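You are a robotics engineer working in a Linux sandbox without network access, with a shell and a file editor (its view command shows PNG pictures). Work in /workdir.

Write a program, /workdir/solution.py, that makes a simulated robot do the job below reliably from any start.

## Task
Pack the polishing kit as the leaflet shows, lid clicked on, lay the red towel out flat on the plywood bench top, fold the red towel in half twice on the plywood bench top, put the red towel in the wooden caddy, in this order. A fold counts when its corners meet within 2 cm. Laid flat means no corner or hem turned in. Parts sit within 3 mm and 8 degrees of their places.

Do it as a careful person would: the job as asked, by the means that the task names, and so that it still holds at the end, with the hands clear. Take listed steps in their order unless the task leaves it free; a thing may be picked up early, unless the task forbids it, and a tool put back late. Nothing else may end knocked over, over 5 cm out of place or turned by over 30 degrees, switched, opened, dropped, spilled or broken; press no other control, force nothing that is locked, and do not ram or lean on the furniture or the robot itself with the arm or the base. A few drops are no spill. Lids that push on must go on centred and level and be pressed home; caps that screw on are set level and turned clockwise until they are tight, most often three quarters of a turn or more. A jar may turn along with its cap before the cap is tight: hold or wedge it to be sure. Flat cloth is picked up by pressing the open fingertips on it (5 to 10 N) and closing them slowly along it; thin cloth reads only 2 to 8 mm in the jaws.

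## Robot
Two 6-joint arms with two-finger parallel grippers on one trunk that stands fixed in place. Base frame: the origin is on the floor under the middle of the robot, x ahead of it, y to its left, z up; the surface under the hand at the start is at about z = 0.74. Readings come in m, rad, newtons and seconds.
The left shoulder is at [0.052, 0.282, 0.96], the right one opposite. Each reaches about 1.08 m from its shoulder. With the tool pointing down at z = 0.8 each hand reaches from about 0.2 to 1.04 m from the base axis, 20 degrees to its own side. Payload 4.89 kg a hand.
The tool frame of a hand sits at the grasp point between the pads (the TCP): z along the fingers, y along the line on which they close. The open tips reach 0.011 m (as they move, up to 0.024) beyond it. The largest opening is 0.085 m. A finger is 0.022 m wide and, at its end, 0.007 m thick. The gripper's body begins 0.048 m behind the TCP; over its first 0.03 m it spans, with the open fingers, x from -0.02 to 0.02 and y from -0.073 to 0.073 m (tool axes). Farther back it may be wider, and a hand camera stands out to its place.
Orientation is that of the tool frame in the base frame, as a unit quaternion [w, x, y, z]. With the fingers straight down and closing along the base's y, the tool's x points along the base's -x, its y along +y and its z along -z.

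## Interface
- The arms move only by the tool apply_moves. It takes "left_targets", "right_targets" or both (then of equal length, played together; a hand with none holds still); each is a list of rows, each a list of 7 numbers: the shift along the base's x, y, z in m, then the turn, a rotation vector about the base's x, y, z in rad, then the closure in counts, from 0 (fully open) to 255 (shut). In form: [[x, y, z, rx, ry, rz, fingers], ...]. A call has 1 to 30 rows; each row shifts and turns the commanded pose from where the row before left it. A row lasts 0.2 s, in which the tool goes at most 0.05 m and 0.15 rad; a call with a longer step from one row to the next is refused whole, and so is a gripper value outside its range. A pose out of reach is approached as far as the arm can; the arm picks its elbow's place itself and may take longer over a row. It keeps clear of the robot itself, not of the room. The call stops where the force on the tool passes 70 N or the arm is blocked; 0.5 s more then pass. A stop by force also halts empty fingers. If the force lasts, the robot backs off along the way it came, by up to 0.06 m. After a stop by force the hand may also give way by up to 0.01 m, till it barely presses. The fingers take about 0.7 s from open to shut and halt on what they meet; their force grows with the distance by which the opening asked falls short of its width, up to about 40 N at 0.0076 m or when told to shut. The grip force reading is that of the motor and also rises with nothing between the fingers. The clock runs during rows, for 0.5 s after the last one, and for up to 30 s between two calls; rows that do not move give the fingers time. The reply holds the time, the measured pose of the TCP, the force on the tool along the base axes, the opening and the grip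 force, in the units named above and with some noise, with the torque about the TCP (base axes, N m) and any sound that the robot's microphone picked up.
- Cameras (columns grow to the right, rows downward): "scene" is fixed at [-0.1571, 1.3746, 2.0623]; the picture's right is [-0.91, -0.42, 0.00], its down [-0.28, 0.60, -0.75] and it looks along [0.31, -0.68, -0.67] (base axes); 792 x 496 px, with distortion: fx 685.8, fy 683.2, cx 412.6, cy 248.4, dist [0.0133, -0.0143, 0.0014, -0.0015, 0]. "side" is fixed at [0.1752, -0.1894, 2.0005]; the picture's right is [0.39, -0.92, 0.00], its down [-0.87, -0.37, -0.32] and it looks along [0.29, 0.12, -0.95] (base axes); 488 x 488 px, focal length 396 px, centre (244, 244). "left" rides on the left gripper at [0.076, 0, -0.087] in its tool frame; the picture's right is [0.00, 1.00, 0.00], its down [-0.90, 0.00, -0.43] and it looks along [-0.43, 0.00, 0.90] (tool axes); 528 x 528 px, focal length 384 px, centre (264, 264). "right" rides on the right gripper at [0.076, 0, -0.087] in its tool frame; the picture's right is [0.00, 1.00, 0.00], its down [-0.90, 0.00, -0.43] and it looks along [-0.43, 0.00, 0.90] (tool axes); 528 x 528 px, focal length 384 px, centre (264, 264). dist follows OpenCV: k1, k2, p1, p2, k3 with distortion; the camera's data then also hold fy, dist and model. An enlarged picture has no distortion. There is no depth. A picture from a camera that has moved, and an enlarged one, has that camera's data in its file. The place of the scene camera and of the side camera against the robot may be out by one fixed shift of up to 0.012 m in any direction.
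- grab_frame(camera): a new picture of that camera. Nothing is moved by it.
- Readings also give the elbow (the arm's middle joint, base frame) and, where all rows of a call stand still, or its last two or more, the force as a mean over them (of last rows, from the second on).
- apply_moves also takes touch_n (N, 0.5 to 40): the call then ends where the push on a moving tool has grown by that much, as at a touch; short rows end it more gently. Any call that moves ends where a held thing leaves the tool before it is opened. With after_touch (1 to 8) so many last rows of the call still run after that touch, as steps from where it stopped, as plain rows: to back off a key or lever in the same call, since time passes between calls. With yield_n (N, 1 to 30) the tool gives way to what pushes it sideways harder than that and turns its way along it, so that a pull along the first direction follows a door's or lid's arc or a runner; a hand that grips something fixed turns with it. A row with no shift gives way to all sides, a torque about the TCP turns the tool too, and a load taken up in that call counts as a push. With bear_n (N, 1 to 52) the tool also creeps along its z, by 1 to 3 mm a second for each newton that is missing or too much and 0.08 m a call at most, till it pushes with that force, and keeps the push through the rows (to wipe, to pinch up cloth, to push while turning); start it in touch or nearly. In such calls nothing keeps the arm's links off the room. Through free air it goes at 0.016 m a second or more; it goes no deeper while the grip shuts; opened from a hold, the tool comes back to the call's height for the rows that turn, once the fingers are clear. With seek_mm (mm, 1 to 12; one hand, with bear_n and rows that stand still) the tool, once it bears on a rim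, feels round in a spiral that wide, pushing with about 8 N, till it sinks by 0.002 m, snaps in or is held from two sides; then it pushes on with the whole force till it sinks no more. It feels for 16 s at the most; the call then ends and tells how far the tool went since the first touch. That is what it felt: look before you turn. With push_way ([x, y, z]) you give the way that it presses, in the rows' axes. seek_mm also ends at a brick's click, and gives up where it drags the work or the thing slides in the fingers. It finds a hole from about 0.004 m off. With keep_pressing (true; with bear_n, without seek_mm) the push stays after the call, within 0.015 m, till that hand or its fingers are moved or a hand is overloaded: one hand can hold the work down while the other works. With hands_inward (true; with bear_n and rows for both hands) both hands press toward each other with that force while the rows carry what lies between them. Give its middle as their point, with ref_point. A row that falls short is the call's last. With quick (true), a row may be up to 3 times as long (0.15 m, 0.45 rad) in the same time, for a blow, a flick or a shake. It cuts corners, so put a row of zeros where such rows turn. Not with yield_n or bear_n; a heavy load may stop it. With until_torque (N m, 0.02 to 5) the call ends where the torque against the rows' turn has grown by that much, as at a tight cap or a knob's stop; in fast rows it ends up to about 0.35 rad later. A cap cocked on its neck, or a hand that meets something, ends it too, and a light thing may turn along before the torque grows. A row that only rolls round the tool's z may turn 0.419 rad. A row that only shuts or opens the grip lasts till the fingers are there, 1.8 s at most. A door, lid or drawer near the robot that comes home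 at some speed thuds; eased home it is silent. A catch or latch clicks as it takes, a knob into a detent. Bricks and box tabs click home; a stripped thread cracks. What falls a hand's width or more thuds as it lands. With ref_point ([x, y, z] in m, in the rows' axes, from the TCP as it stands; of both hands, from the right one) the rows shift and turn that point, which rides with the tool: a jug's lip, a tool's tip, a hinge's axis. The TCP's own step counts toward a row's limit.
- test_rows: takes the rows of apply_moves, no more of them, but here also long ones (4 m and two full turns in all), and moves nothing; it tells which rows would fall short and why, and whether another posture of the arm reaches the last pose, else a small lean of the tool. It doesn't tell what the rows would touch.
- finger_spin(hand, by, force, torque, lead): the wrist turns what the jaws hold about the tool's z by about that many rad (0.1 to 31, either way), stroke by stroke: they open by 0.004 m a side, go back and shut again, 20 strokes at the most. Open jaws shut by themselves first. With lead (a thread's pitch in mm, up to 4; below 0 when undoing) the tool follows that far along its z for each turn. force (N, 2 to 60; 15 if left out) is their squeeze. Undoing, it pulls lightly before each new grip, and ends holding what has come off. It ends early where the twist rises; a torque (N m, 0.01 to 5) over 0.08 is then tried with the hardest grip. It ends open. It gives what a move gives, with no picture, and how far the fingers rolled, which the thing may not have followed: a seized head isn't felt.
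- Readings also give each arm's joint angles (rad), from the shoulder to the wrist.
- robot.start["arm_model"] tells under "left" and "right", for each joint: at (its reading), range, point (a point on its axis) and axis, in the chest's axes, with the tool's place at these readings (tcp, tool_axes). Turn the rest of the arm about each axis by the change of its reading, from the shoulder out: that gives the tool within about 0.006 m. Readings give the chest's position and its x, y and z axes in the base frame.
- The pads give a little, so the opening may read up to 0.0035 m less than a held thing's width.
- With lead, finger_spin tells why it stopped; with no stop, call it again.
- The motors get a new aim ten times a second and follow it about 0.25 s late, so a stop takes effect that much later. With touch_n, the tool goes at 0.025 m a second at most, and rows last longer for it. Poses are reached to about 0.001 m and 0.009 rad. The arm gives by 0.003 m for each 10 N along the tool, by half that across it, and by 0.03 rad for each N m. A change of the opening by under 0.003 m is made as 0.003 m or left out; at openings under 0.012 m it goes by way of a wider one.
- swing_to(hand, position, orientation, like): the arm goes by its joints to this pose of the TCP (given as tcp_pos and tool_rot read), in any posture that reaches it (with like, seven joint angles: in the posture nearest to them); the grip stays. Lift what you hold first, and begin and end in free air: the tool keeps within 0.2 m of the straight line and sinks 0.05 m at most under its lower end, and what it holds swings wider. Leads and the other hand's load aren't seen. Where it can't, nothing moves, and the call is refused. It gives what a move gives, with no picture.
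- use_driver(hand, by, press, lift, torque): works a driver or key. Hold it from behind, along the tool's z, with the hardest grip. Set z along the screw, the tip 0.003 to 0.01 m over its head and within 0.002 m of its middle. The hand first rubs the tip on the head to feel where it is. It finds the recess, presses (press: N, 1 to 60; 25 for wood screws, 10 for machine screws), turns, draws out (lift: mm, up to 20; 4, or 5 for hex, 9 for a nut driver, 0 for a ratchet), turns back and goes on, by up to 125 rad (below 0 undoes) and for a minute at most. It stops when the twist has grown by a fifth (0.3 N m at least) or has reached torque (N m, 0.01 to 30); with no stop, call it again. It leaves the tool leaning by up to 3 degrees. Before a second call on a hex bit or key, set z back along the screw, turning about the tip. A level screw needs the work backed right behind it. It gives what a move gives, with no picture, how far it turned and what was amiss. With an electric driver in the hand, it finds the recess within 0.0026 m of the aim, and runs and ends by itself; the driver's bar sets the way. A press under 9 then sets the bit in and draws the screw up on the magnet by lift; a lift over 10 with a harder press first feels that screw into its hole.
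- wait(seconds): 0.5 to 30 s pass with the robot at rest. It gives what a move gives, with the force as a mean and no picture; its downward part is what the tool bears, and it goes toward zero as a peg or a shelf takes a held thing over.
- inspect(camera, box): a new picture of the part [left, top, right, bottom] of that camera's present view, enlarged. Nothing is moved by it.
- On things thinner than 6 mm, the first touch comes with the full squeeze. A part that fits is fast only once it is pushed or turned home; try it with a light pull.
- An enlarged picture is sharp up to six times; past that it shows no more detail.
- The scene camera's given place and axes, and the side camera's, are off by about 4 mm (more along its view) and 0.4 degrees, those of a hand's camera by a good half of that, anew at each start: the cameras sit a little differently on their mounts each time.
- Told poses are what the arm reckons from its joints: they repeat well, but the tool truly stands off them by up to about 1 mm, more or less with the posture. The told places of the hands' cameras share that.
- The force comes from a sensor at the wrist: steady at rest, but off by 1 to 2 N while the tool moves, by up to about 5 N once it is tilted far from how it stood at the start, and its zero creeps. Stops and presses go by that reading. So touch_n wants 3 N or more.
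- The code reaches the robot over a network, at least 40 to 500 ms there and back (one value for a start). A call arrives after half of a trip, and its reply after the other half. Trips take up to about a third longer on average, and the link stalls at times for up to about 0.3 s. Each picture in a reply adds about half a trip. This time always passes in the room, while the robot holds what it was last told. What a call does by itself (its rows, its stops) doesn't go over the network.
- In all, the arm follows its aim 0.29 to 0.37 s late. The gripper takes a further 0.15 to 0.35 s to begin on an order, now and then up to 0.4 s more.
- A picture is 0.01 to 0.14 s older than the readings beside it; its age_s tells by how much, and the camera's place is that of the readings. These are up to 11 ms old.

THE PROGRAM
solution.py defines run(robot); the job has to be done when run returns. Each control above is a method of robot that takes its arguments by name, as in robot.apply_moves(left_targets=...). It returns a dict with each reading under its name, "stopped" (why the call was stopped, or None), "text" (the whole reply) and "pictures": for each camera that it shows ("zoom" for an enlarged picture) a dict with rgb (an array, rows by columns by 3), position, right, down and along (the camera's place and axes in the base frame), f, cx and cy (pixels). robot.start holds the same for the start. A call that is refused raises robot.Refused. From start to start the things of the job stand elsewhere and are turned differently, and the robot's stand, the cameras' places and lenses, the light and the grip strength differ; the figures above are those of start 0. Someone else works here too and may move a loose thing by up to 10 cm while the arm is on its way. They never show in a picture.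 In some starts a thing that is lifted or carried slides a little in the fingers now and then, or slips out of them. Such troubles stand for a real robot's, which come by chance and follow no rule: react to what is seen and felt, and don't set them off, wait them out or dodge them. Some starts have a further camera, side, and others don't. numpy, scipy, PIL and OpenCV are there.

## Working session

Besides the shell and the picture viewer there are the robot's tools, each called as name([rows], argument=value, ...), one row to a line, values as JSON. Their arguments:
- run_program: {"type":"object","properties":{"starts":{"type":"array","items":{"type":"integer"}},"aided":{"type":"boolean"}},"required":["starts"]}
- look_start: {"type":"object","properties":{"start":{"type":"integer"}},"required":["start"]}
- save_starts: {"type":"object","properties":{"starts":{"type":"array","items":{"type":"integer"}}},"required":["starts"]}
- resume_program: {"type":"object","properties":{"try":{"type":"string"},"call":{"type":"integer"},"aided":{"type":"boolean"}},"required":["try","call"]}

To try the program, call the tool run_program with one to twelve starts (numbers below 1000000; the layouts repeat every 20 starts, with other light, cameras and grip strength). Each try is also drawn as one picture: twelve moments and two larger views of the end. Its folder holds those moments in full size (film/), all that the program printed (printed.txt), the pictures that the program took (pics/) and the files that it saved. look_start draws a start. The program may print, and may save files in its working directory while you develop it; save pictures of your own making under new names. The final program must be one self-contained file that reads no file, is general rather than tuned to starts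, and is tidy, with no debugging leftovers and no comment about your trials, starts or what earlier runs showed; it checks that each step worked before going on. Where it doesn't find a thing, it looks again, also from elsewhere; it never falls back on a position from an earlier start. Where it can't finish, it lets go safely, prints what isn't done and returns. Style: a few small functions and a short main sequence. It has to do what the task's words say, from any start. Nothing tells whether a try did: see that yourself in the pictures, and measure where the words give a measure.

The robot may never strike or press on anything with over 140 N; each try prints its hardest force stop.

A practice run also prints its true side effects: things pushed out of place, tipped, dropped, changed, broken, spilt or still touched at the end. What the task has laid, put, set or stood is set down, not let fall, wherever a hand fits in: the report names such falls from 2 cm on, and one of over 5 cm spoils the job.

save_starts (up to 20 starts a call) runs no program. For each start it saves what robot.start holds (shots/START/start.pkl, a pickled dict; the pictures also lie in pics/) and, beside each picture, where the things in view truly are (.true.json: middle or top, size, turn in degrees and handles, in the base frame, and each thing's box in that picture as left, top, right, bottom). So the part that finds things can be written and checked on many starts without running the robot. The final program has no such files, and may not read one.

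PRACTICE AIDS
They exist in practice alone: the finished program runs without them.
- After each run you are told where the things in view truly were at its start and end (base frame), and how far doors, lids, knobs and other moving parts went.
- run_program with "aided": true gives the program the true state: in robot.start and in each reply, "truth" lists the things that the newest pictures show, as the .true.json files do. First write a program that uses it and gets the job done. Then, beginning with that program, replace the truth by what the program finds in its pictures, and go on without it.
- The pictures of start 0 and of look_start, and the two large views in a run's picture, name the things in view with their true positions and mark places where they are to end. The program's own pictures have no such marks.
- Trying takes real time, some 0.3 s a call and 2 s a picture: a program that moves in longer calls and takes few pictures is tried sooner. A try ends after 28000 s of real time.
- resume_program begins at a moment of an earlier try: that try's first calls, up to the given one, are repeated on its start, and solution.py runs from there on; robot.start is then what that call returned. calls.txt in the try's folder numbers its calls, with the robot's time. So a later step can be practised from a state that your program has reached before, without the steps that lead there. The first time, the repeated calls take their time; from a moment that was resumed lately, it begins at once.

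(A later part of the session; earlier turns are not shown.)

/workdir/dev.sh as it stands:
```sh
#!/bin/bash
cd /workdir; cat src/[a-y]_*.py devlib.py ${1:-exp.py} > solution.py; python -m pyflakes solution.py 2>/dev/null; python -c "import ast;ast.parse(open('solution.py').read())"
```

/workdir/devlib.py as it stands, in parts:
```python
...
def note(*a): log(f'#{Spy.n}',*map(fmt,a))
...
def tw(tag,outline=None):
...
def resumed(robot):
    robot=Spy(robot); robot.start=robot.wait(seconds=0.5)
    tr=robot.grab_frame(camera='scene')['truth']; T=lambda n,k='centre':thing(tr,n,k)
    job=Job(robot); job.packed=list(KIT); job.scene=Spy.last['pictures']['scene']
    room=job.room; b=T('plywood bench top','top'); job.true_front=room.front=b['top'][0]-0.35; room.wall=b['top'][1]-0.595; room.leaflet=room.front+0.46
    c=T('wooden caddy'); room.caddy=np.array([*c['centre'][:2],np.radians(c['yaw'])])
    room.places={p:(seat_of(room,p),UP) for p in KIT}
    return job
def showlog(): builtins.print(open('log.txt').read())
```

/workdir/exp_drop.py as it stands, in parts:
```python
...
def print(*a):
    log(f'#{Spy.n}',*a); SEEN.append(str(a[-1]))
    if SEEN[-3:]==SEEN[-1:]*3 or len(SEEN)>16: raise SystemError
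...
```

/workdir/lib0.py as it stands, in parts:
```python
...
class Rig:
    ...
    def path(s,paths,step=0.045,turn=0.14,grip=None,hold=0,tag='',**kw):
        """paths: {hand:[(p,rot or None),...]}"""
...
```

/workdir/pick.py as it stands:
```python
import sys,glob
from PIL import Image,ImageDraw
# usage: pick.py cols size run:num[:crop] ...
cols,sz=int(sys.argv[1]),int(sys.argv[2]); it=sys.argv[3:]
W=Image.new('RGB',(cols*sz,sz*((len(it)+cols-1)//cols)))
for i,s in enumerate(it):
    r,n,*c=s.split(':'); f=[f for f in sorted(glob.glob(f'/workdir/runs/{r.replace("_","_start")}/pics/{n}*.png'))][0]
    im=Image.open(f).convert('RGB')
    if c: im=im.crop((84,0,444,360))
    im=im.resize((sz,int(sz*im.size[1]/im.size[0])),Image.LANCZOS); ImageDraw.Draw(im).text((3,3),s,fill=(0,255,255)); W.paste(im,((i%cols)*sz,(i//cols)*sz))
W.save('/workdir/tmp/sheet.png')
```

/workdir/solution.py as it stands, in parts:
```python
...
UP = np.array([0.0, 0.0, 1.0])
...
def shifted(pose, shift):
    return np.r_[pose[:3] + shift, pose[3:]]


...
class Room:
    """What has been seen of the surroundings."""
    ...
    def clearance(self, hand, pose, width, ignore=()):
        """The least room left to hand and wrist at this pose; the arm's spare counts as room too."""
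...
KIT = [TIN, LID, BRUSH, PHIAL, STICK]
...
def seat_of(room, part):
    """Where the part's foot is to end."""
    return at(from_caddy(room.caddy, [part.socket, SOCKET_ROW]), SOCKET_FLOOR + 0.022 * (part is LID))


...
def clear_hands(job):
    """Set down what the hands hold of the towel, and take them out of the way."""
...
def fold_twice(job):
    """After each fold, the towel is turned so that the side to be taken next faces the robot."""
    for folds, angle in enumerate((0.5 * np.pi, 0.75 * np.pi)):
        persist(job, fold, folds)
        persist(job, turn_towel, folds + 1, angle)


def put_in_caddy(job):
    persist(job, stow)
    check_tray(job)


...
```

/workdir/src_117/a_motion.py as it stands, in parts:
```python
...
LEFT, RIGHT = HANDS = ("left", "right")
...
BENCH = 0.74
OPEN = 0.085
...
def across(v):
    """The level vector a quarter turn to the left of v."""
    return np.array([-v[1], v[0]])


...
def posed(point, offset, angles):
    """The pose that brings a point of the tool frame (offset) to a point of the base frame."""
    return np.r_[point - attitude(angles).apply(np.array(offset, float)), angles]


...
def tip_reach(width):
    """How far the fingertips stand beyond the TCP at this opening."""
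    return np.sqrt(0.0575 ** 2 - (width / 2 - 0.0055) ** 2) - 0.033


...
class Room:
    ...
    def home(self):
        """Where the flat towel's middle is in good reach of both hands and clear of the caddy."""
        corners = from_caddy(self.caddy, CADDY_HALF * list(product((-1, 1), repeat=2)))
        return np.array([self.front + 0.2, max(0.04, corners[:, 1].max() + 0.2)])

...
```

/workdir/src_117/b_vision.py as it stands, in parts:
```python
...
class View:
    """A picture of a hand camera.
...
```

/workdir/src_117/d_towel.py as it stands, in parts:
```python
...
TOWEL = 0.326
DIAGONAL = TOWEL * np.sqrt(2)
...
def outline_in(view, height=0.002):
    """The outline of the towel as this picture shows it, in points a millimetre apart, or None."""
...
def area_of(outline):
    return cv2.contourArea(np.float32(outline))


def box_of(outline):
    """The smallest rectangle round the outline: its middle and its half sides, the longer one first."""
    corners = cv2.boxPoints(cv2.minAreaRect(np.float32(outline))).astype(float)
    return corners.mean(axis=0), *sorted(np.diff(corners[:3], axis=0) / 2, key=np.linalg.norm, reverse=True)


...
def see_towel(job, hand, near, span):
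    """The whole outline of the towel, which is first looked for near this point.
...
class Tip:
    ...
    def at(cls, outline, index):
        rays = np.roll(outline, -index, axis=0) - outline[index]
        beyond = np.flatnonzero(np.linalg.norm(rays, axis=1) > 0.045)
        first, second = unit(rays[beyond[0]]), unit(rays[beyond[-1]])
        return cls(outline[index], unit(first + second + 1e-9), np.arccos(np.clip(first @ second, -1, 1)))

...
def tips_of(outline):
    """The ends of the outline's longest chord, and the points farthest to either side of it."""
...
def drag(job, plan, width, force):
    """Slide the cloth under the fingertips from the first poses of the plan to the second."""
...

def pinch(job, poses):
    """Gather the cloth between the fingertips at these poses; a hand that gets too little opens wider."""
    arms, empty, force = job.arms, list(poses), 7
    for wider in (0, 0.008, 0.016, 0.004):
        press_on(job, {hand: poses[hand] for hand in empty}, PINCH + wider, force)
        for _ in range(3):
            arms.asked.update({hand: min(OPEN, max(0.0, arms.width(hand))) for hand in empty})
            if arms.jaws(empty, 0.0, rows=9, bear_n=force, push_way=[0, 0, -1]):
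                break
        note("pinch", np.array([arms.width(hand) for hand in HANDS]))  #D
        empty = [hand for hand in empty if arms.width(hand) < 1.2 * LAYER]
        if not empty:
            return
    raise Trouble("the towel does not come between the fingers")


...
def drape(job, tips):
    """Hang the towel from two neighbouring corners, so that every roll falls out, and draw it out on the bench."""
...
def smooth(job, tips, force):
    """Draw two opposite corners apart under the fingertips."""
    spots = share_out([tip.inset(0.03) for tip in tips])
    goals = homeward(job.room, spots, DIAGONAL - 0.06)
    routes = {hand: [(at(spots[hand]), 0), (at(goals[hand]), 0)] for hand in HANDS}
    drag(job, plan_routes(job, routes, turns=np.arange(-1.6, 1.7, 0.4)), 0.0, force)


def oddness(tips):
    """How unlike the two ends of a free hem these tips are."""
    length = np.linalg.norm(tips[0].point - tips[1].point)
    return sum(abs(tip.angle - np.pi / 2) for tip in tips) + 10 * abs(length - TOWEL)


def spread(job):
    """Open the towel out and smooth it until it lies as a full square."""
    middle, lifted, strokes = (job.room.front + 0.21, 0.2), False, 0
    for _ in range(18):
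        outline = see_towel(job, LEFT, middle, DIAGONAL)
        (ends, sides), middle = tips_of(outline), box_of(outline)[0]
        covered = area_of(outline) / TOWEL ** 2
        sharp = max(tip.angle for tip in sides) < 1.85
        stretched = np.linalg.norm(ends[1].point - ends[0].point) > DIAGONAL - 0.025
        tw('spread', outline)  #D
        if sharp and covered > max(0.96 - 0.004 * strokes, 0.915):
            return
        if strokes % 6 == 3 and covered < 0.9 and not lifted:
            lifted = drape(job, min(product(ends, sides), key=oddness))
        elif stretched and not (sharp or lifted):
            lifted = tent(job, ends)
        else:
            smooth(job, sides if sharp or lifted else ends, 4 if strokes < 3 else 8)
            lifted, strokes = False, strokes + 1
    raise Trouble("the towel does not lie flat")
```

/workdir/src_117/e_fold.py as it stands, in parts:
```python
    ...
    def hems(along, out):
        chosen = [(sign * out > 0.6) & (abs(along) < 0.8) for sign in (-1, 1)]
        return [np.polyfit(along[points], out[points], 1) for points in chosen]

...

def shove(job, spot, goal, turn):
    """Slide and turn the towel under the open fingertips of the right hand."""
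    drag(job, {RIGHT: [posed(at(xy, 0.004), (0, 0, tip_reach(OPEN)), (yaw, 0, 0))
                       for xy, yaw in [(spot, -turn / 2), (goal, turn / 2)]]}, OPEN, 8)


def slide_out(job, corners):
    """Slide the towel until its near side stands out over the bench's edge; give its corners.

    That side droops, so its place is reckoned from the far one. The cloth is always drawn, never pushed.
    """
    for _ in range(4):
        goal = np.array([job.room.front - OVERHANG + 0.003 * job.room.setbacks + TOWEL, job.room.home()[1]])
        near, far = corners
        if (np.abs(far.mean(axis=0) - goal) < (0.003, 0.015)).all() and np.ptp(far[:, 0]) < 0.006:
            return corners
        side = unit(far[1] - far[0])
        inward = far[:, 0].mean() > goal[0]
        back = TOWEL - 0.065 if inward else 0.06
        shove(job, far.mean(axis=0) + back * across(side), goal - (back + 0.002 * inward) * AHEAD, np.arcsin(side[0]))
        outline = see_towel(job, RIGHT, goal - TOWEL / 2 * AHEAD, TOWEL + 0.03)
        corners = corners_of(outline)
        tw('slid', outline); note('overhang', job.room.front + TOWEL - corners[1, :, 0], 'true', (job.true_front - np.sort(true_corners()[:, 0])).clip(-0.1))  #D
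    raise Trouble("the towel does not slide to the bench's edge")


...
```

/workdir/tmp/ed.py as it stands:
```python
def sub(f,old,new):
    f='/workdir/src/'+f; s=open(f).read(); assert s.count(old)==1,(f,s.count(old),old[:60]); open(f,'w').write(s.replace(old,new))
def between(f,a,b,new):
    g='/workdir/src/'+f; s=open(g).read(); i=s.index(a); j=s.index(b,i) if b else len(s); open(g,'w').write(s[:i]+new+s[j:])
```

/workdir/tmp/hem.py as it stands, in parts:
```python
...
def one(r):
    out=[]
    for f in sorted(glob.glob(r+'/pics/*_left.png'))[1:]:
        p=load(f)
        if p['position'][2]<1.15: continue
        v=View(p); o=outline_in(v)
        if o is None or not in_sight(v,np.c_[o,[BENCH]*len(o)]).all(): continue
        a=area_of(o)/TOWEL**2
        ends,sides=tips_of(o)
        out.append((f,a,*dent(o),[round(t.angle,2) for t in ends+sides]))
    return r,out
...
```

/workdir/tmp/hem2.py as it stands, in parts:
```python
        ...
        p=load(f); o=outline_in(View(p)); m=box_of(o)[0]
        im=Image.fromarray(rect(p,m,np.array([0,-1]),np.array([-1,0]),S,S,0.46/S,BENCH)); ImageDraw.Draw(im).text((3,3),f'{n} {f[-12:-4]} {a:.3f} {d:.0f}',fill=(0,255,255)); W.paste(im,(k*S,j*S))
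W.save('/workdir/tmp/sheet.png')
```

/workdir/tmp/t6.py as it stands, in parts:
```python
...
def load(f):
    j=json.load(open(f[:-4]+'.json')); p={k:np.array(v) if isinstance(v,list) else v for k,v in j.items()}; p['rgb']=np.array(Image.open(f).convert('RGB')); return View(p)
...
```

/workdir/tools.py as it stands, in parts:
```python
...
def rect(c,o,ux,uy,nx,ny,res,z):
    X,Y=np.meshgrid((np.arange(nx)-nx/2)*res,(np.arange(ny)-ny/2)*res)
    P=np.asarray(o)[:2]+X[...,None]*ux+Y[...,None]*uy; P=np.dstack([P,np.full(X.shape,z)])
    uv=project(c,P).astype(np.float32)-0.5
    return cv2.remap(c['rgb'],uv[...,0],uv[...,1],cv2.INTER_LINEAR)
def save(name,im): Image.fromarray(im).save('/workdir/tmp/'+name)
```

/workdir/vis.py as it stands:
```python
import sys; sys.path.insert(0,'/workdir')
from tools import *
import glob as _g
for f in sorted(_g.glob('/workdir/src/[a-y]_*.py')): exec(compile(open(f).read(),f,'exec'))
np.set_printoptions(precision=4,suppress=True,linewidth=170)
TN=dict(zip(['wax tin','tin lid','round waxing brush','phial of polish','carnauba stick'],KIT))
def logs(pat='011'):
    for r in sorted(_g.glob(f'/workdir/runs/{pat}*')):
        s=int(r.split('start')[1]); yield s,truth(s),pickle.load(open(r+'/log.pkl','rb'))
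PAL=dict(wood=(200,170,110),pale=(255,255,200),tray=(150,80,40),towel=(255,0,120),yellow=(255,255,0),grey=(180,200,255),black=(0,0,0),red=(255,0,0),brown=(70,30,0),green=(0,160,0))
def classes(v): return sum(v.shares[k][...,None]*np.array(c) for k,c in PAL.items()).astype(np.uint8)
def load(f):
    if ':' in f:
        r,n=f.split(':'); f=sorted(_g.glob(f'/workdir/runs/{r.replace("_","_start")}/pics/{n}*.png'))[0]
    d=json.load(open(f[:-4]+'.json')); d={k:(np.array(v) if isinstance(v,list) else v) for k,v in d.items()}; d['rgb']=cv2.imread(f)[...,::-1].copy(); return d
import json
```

```bash
cd /workdir && cat devlib.py; grep -n '#D' src/d_towel.py src/e_fold.py src/f_main.py
```

```text
import pickle
np.set_printoptions(precision=4, suppress=True, linewidth=150, legacy='1.25')
def thing(truth,name,key='centre'):
    truth=truth['things'] if isinstance(truth,dict) else truth
    return next((t for t in truth if t['name']==name and key in t),None)
def fmt(a):
    if isinstance(a,Part): return a.name
    if isinstance(a,np.ndarray): return str((a*1000).round(1) if np.abs(a).max()<0.2 else a.round(2))
    if isinstance(a,float): return f'{a:.3f}'
    return str(a)
class Spy:
    n=0
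    def __init__(s,r): s.r=r; s.start=r.start; s.Refused=r.Refused
    def __getattr__(s,k):
        def f(**a):
            Spy.n+=1; o=getattr(s.r,k)(**a); Spy.last=o
            snd=[l for l in o['text'].split('\n') if any(w in l.lower() for w in ('sound','hear','click','thud'))]
            if snd or (o.get('stopped') and 'touch_n' not in a): note('!',k,o['stopped'],[x[:120] for x in snd])
            return o
        return f
import builtins
def log(*a):
    with open('log.txt','a') as f: builtins.print(*a,file=f)
def print(*a): log(f'#{Spy.n}',*a); builtins.print(f'#{Spy.n}',*a)
def note(*a): log(f'#{Spy.n}',*map(fmt,a))
TRUE={'wax tin':'wax tin','tin lid':'tin lid','brush':'round waxing brush','phial':'phial of polish','wax stick':'carnauba stick'}
def inhand(job,view,grip):
    pose=job.arms.pose(RIGHT); foot,axis=grip.place(pose); back=attitude(pose[3:]).inv()
    sc,f=fit_part(view,grip.part,foot,axis,reach=30)
    t=thing(Spy.last['truth'],TRUE[grip.part.name]) if 'truth' in Spy.last else None
    if np.linalg.norm(f-foot)>0.003 or (t and np.linalg.norm(np.array(t["centre"])-foot-axis*grip.part.height/2)>0.002): note("inhand",grip.part,float(sc),back.apply(f-foot),*( ('true',back.apply(np.array(t['centre'])-foot-axis*grip.part.height/2),np.diff(t['foot_top_z'])) if t else ()))
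def snap(job,size=0.45):
    c=job.robot.start['pictures'].get('scene')
    if c is None: c=getattr(job,'scene',None) or job.robot.grab_frame(camera='scene')['pictures']['scene']; job.scene=c
    p=(job.arms.pose(RIGHT)[:3]*0.7+job.arms.pose(LEFT)[:3]*0.3) if job.arms.pose(RIGHT)[1]>-0.15 else job.arms.pose(RIGHT)[:3]
    p[2]=0.83; d=p-c['position']; z=d@c['along']; u=c['cx']+c['f']*(d@c['right'])/z; v=c['cy']+c['f']*(d@c['down'])/z; h=size/z*c['f']/2
    job.robot.inspect(camera='scene',box=[int(max(u-h,0)),int(max(v-h,0)),int(min(u+h,792)),int(min(v+h,496))])
    t=thing(Spy.last['truth'],'red towel') if 'truth' in Spy.last else None
    if t: log('      hang',(1000*(np.array(t['own_corners'])-[*job.arms.pose(RIGHT)[:2],0.74])).round().astype(int).tolist())
def tw(tag,outline=None):
    t=thing(Spy.last['truth'],'red towel') if 'truth' in Spy.last else None
    extra=''
    if outline is not None:
        m,a,b=box_of(outline); extra='box %dx%d fill %.3f area %.3f'%(2000*np.linalg.norm(a),2000*np.linalg.norm(b),area_of(outline)/4/np.linalg.norm(a)/np.linalg.norm(b),area_of(outline)/TOWEL**2)
    if not t: return note(tag,extra)
    c=np.array(t['own_corners']); D=lambda i,j:int(1000*np.linalg.norm(c[i,:2]-c[j,:2])); I=lambda v:np.round(1000*v).astype(int).tolist()
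    pairs=[(i,j) for i in range(4) for j in range(i) if D(i,j)<120]
    if len(pairs)>2: o=np.argsort(c[:,2]); extra+=' GAP %d %s'%(max(D(i,j) for i in range(4) for j in range(i)),I((c[o[1:]]-c[o[0]])[:,:2]))
    elif pairs: extra+=' GAP %d %s'%(max(D(*p) for p in pairs),[I(np.diff(c[sorted(p,key=lambda i:c[i,2])],axis=0)[0,:2]) for p in pairs])
    else: extra+=' diag %d %d'%(D(0,2),D(1,3))
    note(tag,'open',t['lies_open'],'top',int(1000*(t['top_z']-0.74)),extra)
def prepare(robot):
    job=Job(Spy(robot)); job.packed=list(KIT) if robot.start['time']>1 else []
    job.arms.travel({LEFT: PARKED[LEFT], RIGHT: (0.48, -0.3, 1.2, 0, 0, 0)}, rest=1,width=OPEN)
    find_edges(job.look(), job.room); survey(job)
    return job
def quick(robot):
    job=Job(Spy(robot)); job.packed=list(KIT)
    tr=job.robot.grab_frame(camera='scene')['truth']; T=lambda n,k='centre':thing(tr,n,k)
    job.scene=Spy.last['pictures']['scene']
    room=job.room; b=T('plywood bench top','top'); room.front=b['top'][0]-0.35; room.wall=b['top'][1]-0.595; room.leaflet=room.front+0.46
    c=T('wooden caddy'); room.caddy=np.array([*c['centre'][:2],np.radians(c['yaw'])])
    for p in KIT:
        t=T(TRUE[p.name])
        if t: room.places[p]=(np.array([*t['centre'][:2],t['foot_top_z'][0]]),UP)
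    return job

HOMEY=0
def true_corners():
    t=thing(Spy.last['truth'],'red towel') if 'truth' in Spy.last else None
    return np.array(t['own_corners']) if t else np.zeros((4,3))
def mark(job):
    job.robot.grab_frame(camera='scene'); c=true_corners(); o=np.argsort(c[:,0]); job.ref=(c,sorted(o[:2],key=lambda i:c[i,1])+sorted(o[2:],key=lambda i:c[i,1]))
def rel(tag,job):
    h=RIGHT; job.robot.inspect(camera=h,box=[114,200,414,500]); p=job.arms.pose(h); p=p[:3]+attitude(p[3:]).apply([0,0,0.024]); c0,o=job.ref; c=true_corners(); d=(c-[*p[:2],0.74])[o]*1000
    I=lambda v:np.round(v).astype(int)
    log('   ',tag,'w',round(job.arms.width(LEFT)*1000,1),round(job.arms.width(RIGHT)*1000,1),'x',I(d[:,0]),'y',I(d[:,1]),'z',I(d[:,2]),'far moved',I(1000*(c-c0)[o[2:],:2]).tolist())
def resumed(robot):
    robot=Spy(robot); robot.start=robot.wait(seconds=0.5)
    tr=robot.grab_frame(camera='scene')['truth']; T=lambda n,k='centre':thing(tr,n,k)
    job=Job(robot); job.packed=list(KIT); job.scene=Spy.last['pictures']['scene']
    room=job.room; b=T('plywood bench top','top'); job.true_front=room.front=b['top'][0]-0.35; room.wall=b['top'][1]-0.595; room.leaflet=room.front+0.46
    c=T('wooden caddy'); room.caddy=np.array([*c['centre'][:2],np.radians(c['yaw'])])
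    room.places={p:(seat_of(room,p),UP) for p in KIT}
    return job
def showlog(): builtins.print(open('log.txt').read())
src/d_towel.py:131:                if refused or worth < -0.005: note("plan", float(worth), len(refused))  #D
src/d_towel.py:170:        note("pinch", np.array([arms.width(hand) for hand in HANDS]))  #D
src/d_towel.py:186:        if not held: note("lost", stage, np.array([arms.width(hand) for hand in HANDS]))  #D
src/d_towel.py:252:        tw('spread', outline)  #D
src/e_fold.py:35:    tw('FOLDS %d' % folds, outline)  #D
src/e_fold.py:64:        tw('slid', outline); note('overhang', job.room.front + TOWEL - corners[1, :, 0], 'true', (job.true_front - np.sort(true_corners()[:, 0])).clip(-0.1))  #D
src/e_fold.py:86:    note("left", int(np.count_nonzero(view.chart(view.shares["towel"], corner, (23, 80), 0.001) > 0.5)), np.array([job.arms.width(hand)]))  #D
src/e_fold.py:94:    note('front', np.array([planned - job.true_front, job.room.front - job.true_front]))  #D
src/e_fold.py:104:        rel('shut', job)  #D
src/e_fold.py:133:        note("corner" if ahead > 0 else "near", float(score), (where - free) * cell)  #D
src/e_fold.py:157:            note('fold', back, tilt, leans)  #D
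src/e_fold.py:168:    mark(job)  #D
src/e_fold.py:174:    note("true", *(true_corners()[job.ref[1][2:], :2] - corners[1]))  #D
src/e_fold.py:181:    rel('down', job)  #D
src/e_fold.py:214:        tw('FOLDS 2', outline); note("diamond", near - goal, way)  #D
src/e_fold.py:256:            note('stow', float(worth), way, laying[-1][3:], tilt)  #D
src/e_fold.py:264:    mark(job)  #D
src/e_fold.py:270:    rel('hang', job)  #D
src/e_fold.py:272:    snap(job)  #D
src/e_fold.py:280:    tw('TRAY', outline); note(to_caddy(job.room.caddy, true_corners()[:, :2].mean(axis=0)))  #D
src/f_main.py:47:    begin(job)  #D
```

```bash
cd /workdir/tmp && cat ed.py && python - <<'E'
import re
p='/workdir/src/d_towel.py'; s=open(p).read()
s=s.replace('''def box_of(outline):''','''def dent_of(outline):
    """The depth of the deepest dent in the outline; a hem that is turned in leaves one."""
    before, after = (np.roll(outline, shift, axis=0) - outline for shift in (60, -60))
    return np.max((across(before.T).T * after).sum(axis=1) / (np.linalg.norm(after - before, axis=1) + 1e-9))


def box_of(outline):''',1)
s=s.replace('''        if sharp and covered > max(0.96 - 0.004 * strokes, 0.915):''','''        if sharp and covered > max(0.96 - 0.004 * strokes, 0.915) and dent_of(outline) < 0.005 + 0.0005 * strokes:''',1)
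s=s.replace("        tw('spread', outline)  #D","        tw('spread', outline); note('dent', float(dent_of(outline)))  #D")
s=s.replace('until it lies as a full square."""','until it lies as a full square with straight hems."""')
open(p,'w').write(s)
E
cd /workdir && ./final.sh && cat > tmp/hem4.py <<'E'
import sys; sys.path.insert(0,'/workdir')
import pickle,numpy as np,solution as S
rows=pickle.load(open('/workdir/tmp/hem3.pkl','rb'))
print(max(abs(1000*S.dent_of(r[-1])-r[4][2]) for r in rows), [(round(1000*S.dent_of(r[-1]),1),round(r[4][2],1)) for r in rows[:4]])
E
./py tmp/hem4.py
cat > exp_r.py <<'E'
def begin(job): pass
def run(robot):
    job=resumed(robot); middle=job.room.home()
    for strokes in range(2,7):
        outline = see_towel(job, LEFT, middle, DIAGONAL)
        (ends, sides), middle = tips_of(outline), box_of(outline)[0]
        tw('spread',outline); note('dent',float(dent_of(outline)))
        if dent_of(outline)<0.005 or strokes==6: break
        smooth(job, sides, 4 if strokes < 3 else 8)
    showlog()
E
./dev.sh exp_r.py
```

```text
def sub(f,old,new):
    f='/workdir/src/'+f; s=open(f).read(); assert s.count(old)==1,(f,s.count(old),old[:60]); open(f,'w').write(s.replace(old,new))
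def between(f,a,b,new):
    g='/workdir/src/'+f; s=open(g).read(); i=s.index(a); j=s.index(b,i) if b else len(s); open(g,'w').write(s[:i]+new+s[j:])
1593 solution.py
1.4999999464748726e-07 [(np.float64(3.5), np.float64(3.5)), (np.float64(2.5), np.float64(2.5)), (np.float64(2.5), np.float64(2.5)), (np.float64(3.5), np.float64(3.5))]
```

resume_program(try="118_start1039", call=166, aided=true)

```text
start 1039: the program ran to its end; ended at 431 s after 40 calls; force stops 0; side effects: none; picture: runs/119_start1039/film.png
truly, at the start (base frame, m): wooden caddy middle [0.667, -0.377, 0.755], turned 23.0 degrees; wax tin middle [0.714, 0.014, 0.755], turned -94.0 degrees; round waxing brush middle [0.522, -0.031, 0.776], turned -92.0 degrees; phial of polish middle [0.481, -0.14, 0.776], turned 170.0 degrees; carnauba stick middle [0.776, -0.119, 0.765], turned -22.0 degrees; tin lid middle [0.812, -0.054, 0.745], turned 85.0 degrees; red towel middle [0.653, 0.262, 0.744], its own corners [[0.607, 0.244, 0.742], [0.471, 0.121, 0.741], [0.663, 0.303, 0.742], [0.843, 0.394, 0.741]], 68% lying open; plywood bench top top [0.79, 0.015, 0.74], turned -90.0 degrees; wooden caddy top [0.681, -0.411, 0.745], turned 23.0 degrees
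truly, at the end (base frame, m): wooden caddy middle [0.667, -0.376, 0.755], turned 22.0 degrees; wax tin middle [0.553, -0.302, 0.767], turned -93.0 degrees; round waxing brush middle [0.611, -0.278, 0.788], turned -81.0 degrees; phial of polish middle [0.662, -0.256, 0.788], turned -178.0 degrees; carnauba stick middle [0.706, -0.238, 0.777], turned -11.0 degrees; tin lid middle [0.553, -0.302, 0.779], turned 64.0 degrees; red towel middle [0.643, 0.043, 0.741], its own corners [[0.479, 0.204, 0.741], [0.478, -0.122, 0.743], [0.806, -0.118, 0.741], [0.793, 0.21, 0.741]], 99% lying open; plywood bench top top [0.79, 0.015, 0.74], turned -90.0 degrees; wooden caddy top [0.681, -0.41, 0.745], turned 22.0 degrees
#4 spread open 0.980 top 14 box 327x326 fill 0.955 area 0.959 diag 458 458
#4 dent 0.010
#13 spread open 0.980 top 14 box 327x326 fill 0.962 area 0.967 diag 462 455
#13 dent 0.007
#22 spread open 0.990 top 13 box 327x326 fill 0.967 area 0.973 diag 460 457
#22 dent 0.006
#31 spread open 0.990 top 13 box 326x326 fill 0.969 area 0.975 diag 459 457
#31 dent 0.005
#40 spread open 0.990 top 13 box 326x325 fill 0.971 area 0.974 diag 458 457
#40 dent 0.006
```

resume_program(try="104_start1019", call=170, aided=true)

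```text
start 1019: the program ran to its end; ended at 384 s after 13 calls; force stops 0; side effects: none; picture: runs/120_start1019/film.png
truly, at the start (base frame, m): wooden caddy middle [0.667, -0.376, 0.755], turned 23.0 degrees; wax tin middle [0.714, 0.014, 0.755], turned -94.0 degrees; round waxing brush middle [0.522, -0.03, 0.776], turned -92.0 degrees; phial of polish middle [0.481, -0.14, 0.776], turned 170.0 degrees; carnauba stick middle [0.776, -0.118, 0.765], turned -22.0 degrees; tin lid middle [0.812, -0.054, 0.745], turned 85.0 degrees; red towel middle [0.653, 0.263, 0.744], its own corners [[0.607, 0.245, 0.742], [0.471, 0.121, 0.741], [0.663, 0.303, 0.742], [0.843, 0.394, 0.741]], 68% lying open; plywood bench top top [0.79, 0.015, 0.74], turned -90.0 degrees; wooden caddy top [0.681, -0.41, 0.745], turned 23.0 degrees; leaflet middle [1.001, -0.209, 0.873], turned -96.0 degrees
truly, at the end (base frame, m): wooden caddy middle [0.667, -0.376, 0.755], turned 23.0 degrees; wax tin middle [0.553, -0.302, 0.767], turned -93.0 degrees; round waxing brush middle [0.611, -0.278, 0.788], turned -80.0 degrees; phial of polish middle [0.662, -0.257, 0.788], turned -179.0 degrees; carnauba stick middle [0.706, -0.238, 0.777], turned -10.0 degrees; tin lid middle [0.553, -0.302, 0.78], turned 63.0 degrees; red towel middle [0.641, 0.037, 0.741], its own corners [[0.476, 0.202, 0.741], [0.479, -0.125, 0.741], [0.805, -0.125, 0.741], [0.801, 0.202, 0.742]], 98% lying open; plywood bench top top [0.79, 0.015, 0.74], turned -90.0 degrees; wooden caddy top [0.681, -0.41, 0.745], turned 23.0 degrees
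#4 spread open 0.970 top 13 box 326x324 fill 0.958 area 0.952 diag 458 461
#4 dent 0.011
#13 spread open 0.980 top 12 box 328x325 fill 0.956 area 0.962 diag 463 458
#13 dent 0.004
```

```bash
cd /workdir && cat > tmp/seq.py <<'E'
from vis import *
import glob,sys
from PIL import Image,ImageDraw
S=375; rows=[]
for n in sys.argv[1:]:
    ims=[]
    for f in sorted(glob.glob('/workdir/runs/'+n.replace('_','_start')+'/pics/*_left.png')):
        p=load(f)
        if p['position'][2]<1.15: continue
        o=outline_in(View(p))
        if o is None or area_of(o)<0.85*TOWEL**2: continue
        m=box_of(o)[0]
        im=Image.fromarray(rect(p,m,np.array([0,-1]),np.array([-1,0]),S,S,0.38/S,BENCH)); ImageDraw.Draw(im).text((3,3),f'{n} {f[-12:-4]}',fill=(0,255,255)); ims.append(im)
    rows+=ims[-5:]
W=Image.new('RGB',(S*4,S*((len(rows)+3)//4)))
for k,im in enumerate(rows): W.paste(im,(k%4*S,k//4*S))
W.save('/workdir/tmp/sheet.png')
E
./py tmp/seq.py 119_1039 120_1019
```

```text
(no output)
```

View /workdir/tmp/sheet.png

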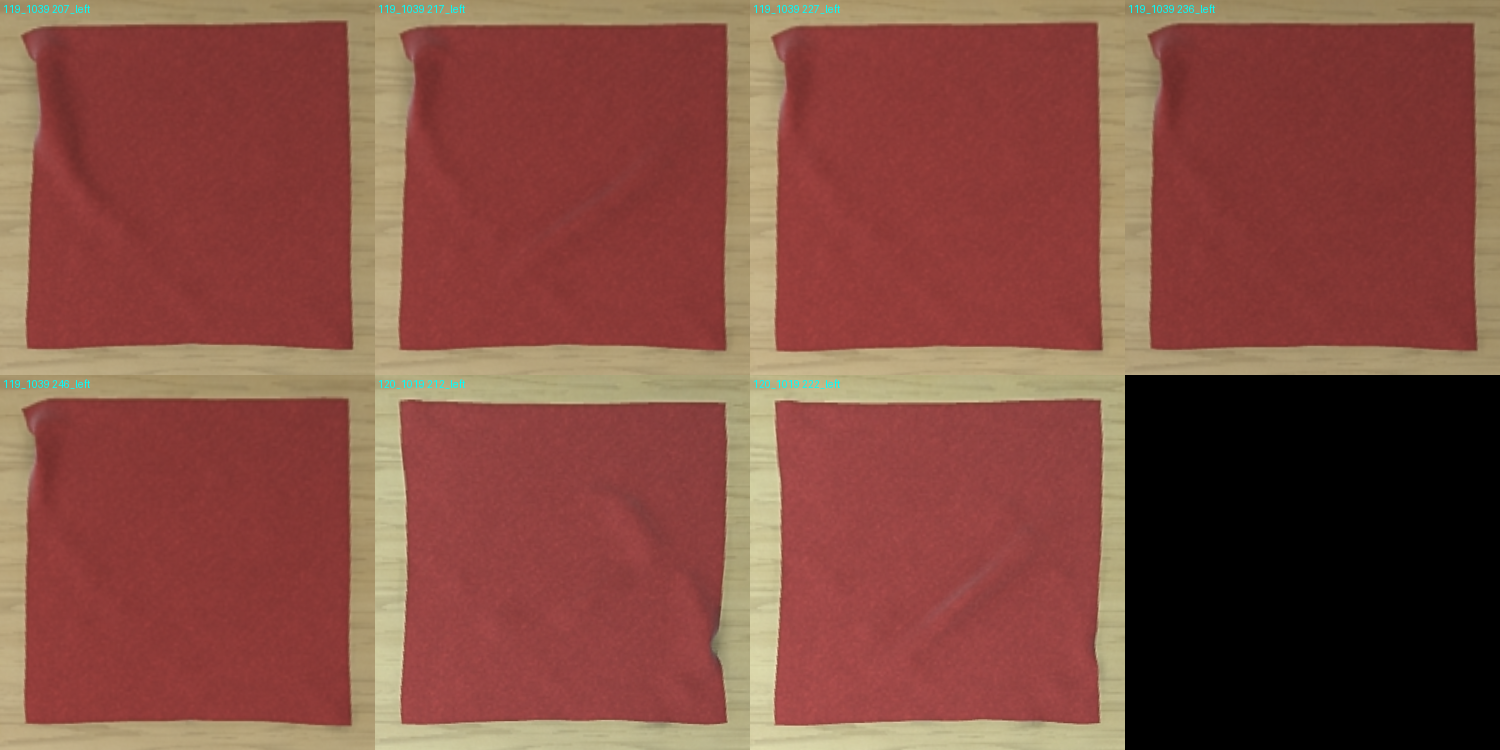

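```bash
cd /workdir && cat > exp_r.py <<'E'
def begin(job): pass
def dent_at(outline):
    before, after = (np.roll(outline, shift, axis=0) - outline for shift in (60, -60))
    return outline[np.argmax((across(before.T).T * after).sum(axis=1) / (np.linalg.norm(after - before, axis=1) + 1e-9))]
def unroll(job, outline):
    middle, *halves = box_of(outline); dent=dent_at(outline)
    away = min([*halves, *np.negative(halves)], key=lambda half: half @ (dent - middle))
    shove(job, middle + 0.5*away, middle + 0.7*away, 0)
def run(robot):
    job=resumed(robot); middle=job.room.home()
    for strokes in range(2,5):
        outline = see_towel(job, LEFT, middle, DIAGONAL)
        (ends, sides), middle = tips_of(outline), box_of(outline)[0]
        tw('spread',outline); note('dent',float(dent_of(outline)))
        if strokes==4: break
        if strokes==2: unroll(job,outline)
        else: smooth(job, sides, 4 if strokes < 3 else 8)
    showlog()
E
./dev.sh exp_r.py
```

```text
(no output)
```

resume_program(try="118_start1039", call=166, aided=true)

```text
start 1039: the program ran to its end; ended at 389 s after 21 calls; force stops 0; side effects: none; picture: runs/121_start1039/film.png
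truly, at the start (base frame, m): wooden caddy middle [0.667, -0.377, 0.755], turned 23.0 degrees; wax tin middle [0.714, 0.014, 0.755], turned -94.0 degrees; round waxing brush middle [0.522, -0.031, 0.776], turned -92.0 degrees; phial of polish middle [0.481, -0.14, 0.776], turned 170.0 degrees; carnauba stick middle [0.776, -0.119, 0.765], turned -22.0 degrees; tin lid middle [0.812, -0.054, 0.745], turned 85.0 degrees; red towel middle [0.653, 0.262, 0.744], its own corners [[0.607, 0.244, 0.742], [0.471, 0.121, 0.741], [0.663, 0.303, 0.742], [0.843, 0.394, 0.741]], 68% lying open; plywood bench top top [0.79, 0.015, 0.74], turned -90.0 degrees; wooden caddy top [0.681, -0.411, 0.745], turned 23.0 degrees
truly, at the end (base frame, m): wooden caddy middle [0.667, -0.376, 0.755], turned 22.0 degrees; wax tin middle [0.553, -0.302, 0.767], turned -93.0 degrees; round waxing brush middle [0.611, -0.278, 0.788], turned -81.0 degrees; phial of polish middle [0.662, -0.256, 0.788], turned -178.0 degrees; carnauba stick middle [0.706, -0.238, 0.777], turned -11.0 degrees; tin lid middle [0.553, -0.302, 0.779], turned 64.0 degrees; red towel middle [0.64, 0.038, 0.741], its own corners [[0.476, 0.203, 0.741], [0.476, -0.123, 0.744], [0.804, -0.124, 0.741], [0.797, 0.202, 0.741]], 98% lying open; plywood bench top top [0.79, 0.015, 0.74], turned -90.0 degrees; wooden caddy top [0.681, -0.41, 0.745], turned 22.0 degrees
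#4 spread open 0.980 top 14 box 327x326 fill 0.955 area 0.959 diag 458 458
#4 dent 0.010
#12 spread open 0.980 top 9 box 327x327 fill 0.958 area 0.965 diag 459 458
#12 dent 0.002
#21 spread open 0.980 top 12 box 328x325 fill 0.960 area 0.968 diag 463 456
#21 dent 0.002
```

```bash
cd /workdir && ./py tmp/seq.py 121_1039
```

```text
(no output)
```

View /workdir/tmp/sheet.png

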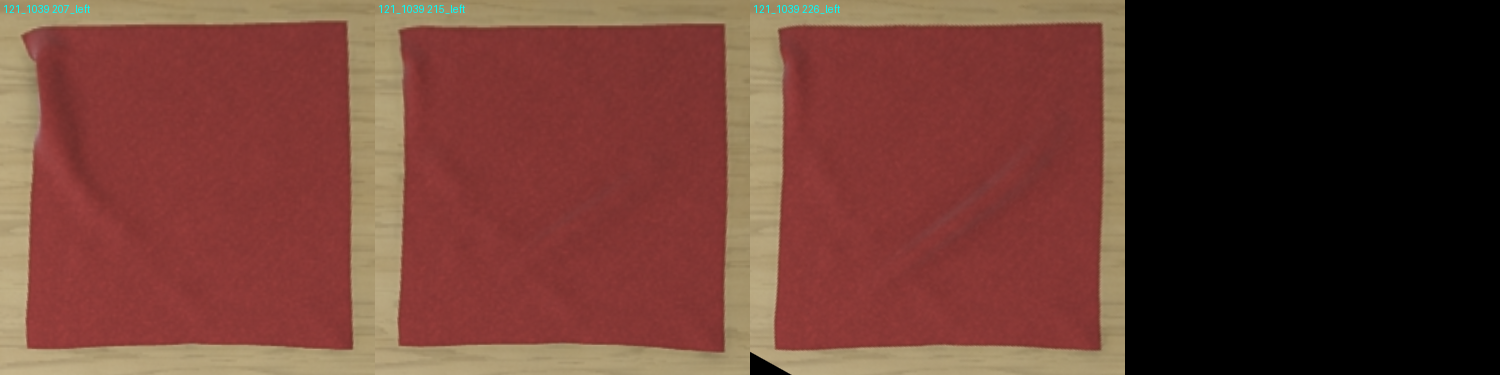

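```bash
cd /workdir/tmp && python - <<'E'
from ed import *
between('d_towel.py','def dent_of(','def box_of(','''def dent_of(outline):
    """The depth and the place of the deepest dent in the outline; a hem that is turned in leaves one."""
    before, after = (np.roll(outline, shift, axis=0) - outline for shift in (60, -60))
    depths = (across(before.T).T * after).sum(axis=1) / (np.linalg.norm(after - before, axis=1) + 1e-9)
    return depths.max(), outline[depths.argmax()]


''')
between('e_fold.py','def shove(','def slide_out(','')
sub('d_towel.py','def pinch(job','''def shove(job, spot, goal, turn, hand=RIGHT):
    """Slide and turn the towel under the open fingertips of one hand."""
    drag(job, {hand: [posed(at(xy, 0.004), (0, 0, tip_reach(OPEN)), (yaw, 0, 0))
                      for xy, yaw in [(spot, -turn / 2), (goal, turn / 2)]]}, OPEN, 8)


def pinch(job''')
sub('d_towel.py','def oddness(','''def unroll(job, outline, dent):
    """Draw the towel away from a hem that is turned under, so that the bench rolls it out."""
    middle, *halves = box_of(outline)
    away = min([*halves, *np.negative(halves)], key=lambda half: half @ (dent - middle))
    shove(job, middle + 0.5 * away, middle + 0.7 * away, 0, LEFT)


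def oddness(''')
E
sed -n '/^def spread/,$p' ../src/d_towel.py
```

```text
def spread(job):
    """Open the towel out and smooth it until it lies as a full square with straight hems."""
    middle, lifted, strokes = (job.room.front + 0.21, 0.2), False, 0
    for _ in range(18):
        outline = see_towel(job, LEFT, middle, DIAGONAL)
        (ends, sides), middle = tips_of(outline), box_of(outline)[0]
        covered = area_of(outline) / TOWEL ** 2
        sharp = max(tip.angle for tip in sides) < 1.85
        stretched = np.linalg.norm(ends[1].point - ends[0].point) > DIAGONAL - 0.025
        tw('spread', outline); note('dent', float(dent_of(outline)))  #D
        if sharp and covered > max(0.96 - 0.004 * strokes, 0.915) and dent_of(outline) < 0.005 + 0.0005 * strokes:
            return
        if strokes % 6 == 3 and covered < 0.9 and not lifted:
            lifted = drape(job, min(product(ends, sides), key=oddness))
        elif stretched and not (sharp or lifted):
            lifted = tent(job, ends)
        else:
            smooth(job, sides if sharp or lifted else ends, 4 if strokes < 3 else 8)
            lifted, strokes = False, strokes + 1
    raise Trouble("the towel does not lie flat")
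```

```bash
cd /workdir/tmp && python - <<'E'
from ed import *
between('d_towel.py','        covered = area_of(outline) / TOWEL ** 2\n        sharp','            lifted = drape(','''        covered, (depth, dent) = area_of(outline) / TOWEL ** 2, dent_of(outline)
        sharp = max(tip.angle for tip in sides) < 1.85
        stretched = np.linalg.norm(ends[1].point - ends[0].point) > DIAGONAL - 0.025
        square = sharp and covered > max(0.96 - 0.004 * strokes, 0.915)
        tw('spread', outline); note('dent', float(depth))  #D
        if square and depth < 0.005 + 0.0005 * strokes:
            return
        if square and np.linalg.norm(middle - job.room.home()) < 0.02:
            unroll(job, outline, dent)
            strokes += 1
        elif strokes % 6 == 3 and covered < 0.9 and not lifted:
''')
E
cd /workdir && ./final.sh && cat > tmp/reach.py <<'E'
import sys; sys.path.insert(0,'/workdir')
from solution import *
L=[(0.69,.595,-.325,-96),(0.79,.749,-.358,-2),(.79,.619,-.336,6),(.84,.713,-.333,12),(.84,.716,-.373,-19),(.89,.76,-.482,88),(.89,.752,-.422,88),(.84,.691,-.268,-91),(.84,.721,-.292,104),(.89,.823,-.503,8),(.69,.634,-.356,8),(.79,.684,-.364,-31),(.84,.763,-.422,-11),(.84,.678,-.313,-90),(.69,.575,-.339,-116),(.84,.723,-.358,-103),(.69,.582,-.327,-122),(.79,.683,-.376,18),(.89,.805,-.442,3),(.79,.667,-.377,23)]
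for t,x,y,a in L:
    r=Room(front=t-0.35,wall=-0.58,leaflet=t+0.11,caddy=np.array([x,y,np.radians(a)])); r.places={p:(seat_of(r,p),UP) for p in KIT}
    out=[]
    for w in [(1,0),(-1,0),(0,1),(0,-1)]:
        g=r.home()+(0.7*0.163+0.01)*np.array(w); p=posed(at(g,0.004),(0,0,tip_reach(OPEN)),(0,0,0))
        out.append(round(1000*min(r.clearance(LEFT,p,OPEN),r.clearance(LEFT,shifted(p,0.12*UP),OPEN))))
    print(np.round(r.home(),3),out)
E
./py tmp/reach.py
cat > exp_r.py <<'E'
def begin(job): pass
def run(robot):
    job=resumed(robot)
    spread(job)
    for w in [(1,0),(-1,0),(0,-1),(0,1)]:
        outline = see_towel(job, LEFT, job.room.home(), DIAGONAL); tw('test',outline); note(float(dent_of(outline)[0]),box_of(outline)[0]-job.room.home())
        unroll(job,outline,box_of(outline)[0]-0.16*np.array(w))
    fold_twice(job); put_in_caddy(job); clear_hands(job)
    builtins.print(''.join(l for l in open('log.txt') if any(k in l for k in ('spread','dent','test','FOLDS','TRAY','again','!')) or l.split()[1][0]=='0'))
E
./dev.sh exp_r.py
```

```text
1605 solution.py
[0.54 0.04] [56, 56, 56, 42]
[0.64 0.04] [56, 56, 56, 41]
[0.64 0.04] [56, 56, 56, 23]
[0.69  0.043] [56, 56, 56, 26]
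[0.69 0.04] [56, 56, 56, 38]
[0.74 0.04] [17, 56, 56, 56]
[0.74 0.04] [17, 56, 56, 56]
[0.69  0.053] [56, 56, 56, 8]
[0.69 0.06] [56, 56, 56, 38]
[0.74 0.04] [17, 56, 56, 56]
[0.54 0.04] [56, 56, 56, 54]
[0.64 0.04] [56, 56, 56, 20]
[0.69 0.04] [56, 56, 56, 56]
[0.69 0.04] [56, 56, 56, 37]
[0.54 0.04] [56, 56, 56, 27]
[0.69 0.04] [56, 56, 56, 56]
[0.54  0.055] [56, 56, 56, 16]
[0.64 0.04] [56, 56, 56, 56]
[0.74 0.04] [17, 56, 56, 56]
[0.64 0.04] [56, 56, 56, 55]
```

resume_program(try="118_start1039", call=166, aided=true)

```text
start 1039: the program ran to its end; ended at 700 s after 184 calls; force stops 0; side effects: none; picture: runs/122_start1039/film.png
truly, at the start (base frame, m): wooden caddy middle [0.667, -0.377, 0.755], turned 23.0 degrees; wax tin middle [0.714, 0.014, 0.755], turned -94.0 degrees; round waxing brush middle [0.522, -0.031, 0.776], turned -92.0 degrees; phial of polish middle [0.481, -0.14, 0.776], turned 170.0 degrees; carnauba stick middle [0.776, -0.119, 0.765], turned -22.0 degrees; tin lid middle [0.812, -0.054, 0.745], turned 85.0 degrees; red towel middle [0.653, 0.262, 0.744], its own corners [[0.607, 0.244, 0.742], [0.471, 0.121, 0.741], [0.663, 0.303, 0.742], [0.843, 0.394, 0.741]], 68% lying open; plywood bench top top [0.79, 0.015, 0.74], turned -90.0 degrees; wooden caddy top [0.681, -0.411, 0.745], turned 23.0 degrees
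truly, at the end (base frame, m): wooden caddy middle [0.667, -0.376, 0.755], turned 22.0 degrees; wax tin middle [0.553, -0.302, 0.767], turned -93.0 degrees; round waxing brush middle [0.611, -0.278, 0.788], turned -81.0 degrees; phial of polish middle [0.662, -0.256, 0.788], turned -178.0 degrees; carnauba stick middle [0.706, -0.238, 0.777], turned -11.0 degrees; tin lid middle [0.553, -0.302, 0.779], turned 64.0 degrees; red towel middle [0.685, -0.406, 0.749], its own corners [[0.581, -0.367, 0.75], [0.585, -0.368, 0.748], [0.581, -0.368, 0.746], [0.584, -0.371, 0.752]], 26% lying open; plywood bench top top [0.79, 0.015, 0.74], turned -90.0 degrees; wooden caddy top [0.681, -0.41, 0.745], turned 22.0 degrees
#6 spread open 0.980 top 14 box 326x325 fill 0.953 area 0.954 diag 458 458
#6 dent 0.011
#15 spread open 0.980 top 14 box 329x326 fill 0.957 area 0.969 diag 464 453
#15 dent 0.003
#17 test open 0.980 top 14 box 329x327 fill 0.954 area 0.968 diag 464 453
#17 0.003 [ 0.5 -0. ]
#24 test open 0.990 top 12 box 327x325 fill 0.972 area 0.974 diag 463 458
#24 0.002 [30.  -1.1]
#31 test open 1.000 top 8 box 328x327 fill 0.966 area 0.978 diag 463 461
#31 0.002 [0.4 0.5]
#38 test open 0.990 top 8 box 328x328 fill 0.962 area 0.975 diag 462 459
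#38 0.002 [  0.1 -29.6]
#46 FOLDS 0 open 0.990 top 8 box 325x325 fill 0.972 area 0.969 diag 462 461
#97 FOLDS 1 open 0.510 top 13 box 331x162 fill 0.961 area 0.486 GAP 4 [[-4, 1], [0, -3]]
#104 FOLDS 1 open 0.510 top 13 box 330x162 fill 0.963 area 0.486 GAP 4 [[-2, -4], [2, 0]]
#144 FOLDS 2 open 0.260 top 29 box 171x170 fill 0.937 area 0.258 GAP 8 [[-1, -4], [6, 0], [4, 1]]
#152 FOLDS 2 open 0.270 top 29 box 169x169 fill 0.954 area 0.259 GAP 9 [[4, 2], [-5, 3], [-3, 1]]
#159 FOLDS 2 open 0.270 top 29 box 170x169 fill 0.961 area 0.262 GAP 8 [[-5, 3], [3, 2], [-4, 1]]
#183 TRAY open 0.260 top 27 box 170x168 fill 0.949 area 0.256 GAP 5 [[4, 0], [0, 1], [3, -3]]
```

```bash
cd /workdir && cat > exp_r.py <<'E'
def begin(job): pass
real_area=area_of
def area_of(o): return real_area(o)*1.01
real_unroll=unroll
def unroll(*a): note('UNROLL'); real_unroll(*a)
def run(robot):
    job=resumed(robot)
    spread(job)
    showlog()
E
./dev.sh exp_r.py; python pick.py 5 300 118_1033:020 118_1033:028 118_1033:037 118_1033:040 118_1033:042 118_1033:045 118_1033:047 118_1033:053 118_1033:062 118_1033:075 118_1033:078 118_1033:080 118_1033:087 118_1033:092 118_1033:106 118_1033:108 118_1033:111 118_1033:115 118_1033:120 118_1033:132
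```

```text
(no output)
```

resume_program(try="118_start1039", call=166, aided=true)

```text
start 1039: the program ran to its end; ended at 372 s after 13 calls; force stops 0; side effects: none; picture: runs/123_start1039/film.png
truly, at the start (base frame, m): wooden caddy middle [0.667, -0.377, 0.755], turned 23.0 degrees; wax tin middle [0.714, 0.014, 0.755], turned -94.0 degrees; round waxing brush middle [0.522, -0.031, 0.776], turned -92.0 degrees; phial of polish middle [0.481, -0.14, 0.776], turned 170.0 degrees; carnauba stick middle [0.776, -0.119, 0.765], turned -22.0 degrees; tin lid middle [0.812, -0.054, 0.745], turned 85.0 degrees; red towel middle [0.653, 0.262, 0.744], its own corners [[0.607, 0.244, 0.742], [0.471, 0.121, 0.741], [0.663, 0.303, 0.742], [0.843, 0.394, 0.741]], 68% lying open; plywood bench top top [0.79, 0.015, 0.74], turned -90.0 degrees; wooden caddy top [0.681, -0.411, 0.745], turned 23.0 degrees
truly, at the end (base frame, m): wooden caddy middle [0.667, -0.376, 0.755], turned 22.0 degrees; wax tin middle [0.553, -0.302, 0.767], turned -93.0 degrees; round waxing brush middle [0.611, -0.278, 0.788], turned -81.0 degrees; phial of polish middle [0.662, -0.256, 0.788], turned -178.0 degrees; carnauba stick middle [0.706, -0.238, 0.777], turned -11.0 degrees; tin lid middle [0.553, -0.302, 0.779], turned 64.0 degrees; red towel middle [0.643, 0.011, 0.741], its own corners [[0.481, 0.174, 0.741], [0.477, -0.152, 0.743], [0.806, -0.15, 0.741], [0.799, 0.178, 0.741]], 99% lying open; plywood bench top top [0.79, 0.015, 0.74], turned -90.0 degrees; wooden caddy top [0.681, -0.41, 0.745], turned 22.0 degrees
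#6 spread open 0.980 top 14 box 327x325 fill 0.962 area 0.963 diag 458 458
#6 dent 0.011
#6 UNROLL
#13 spread open 0.990 top 9 box 328x326 fill 0.967 area 0.978 diag 458 461
#13 dent 0.002
```

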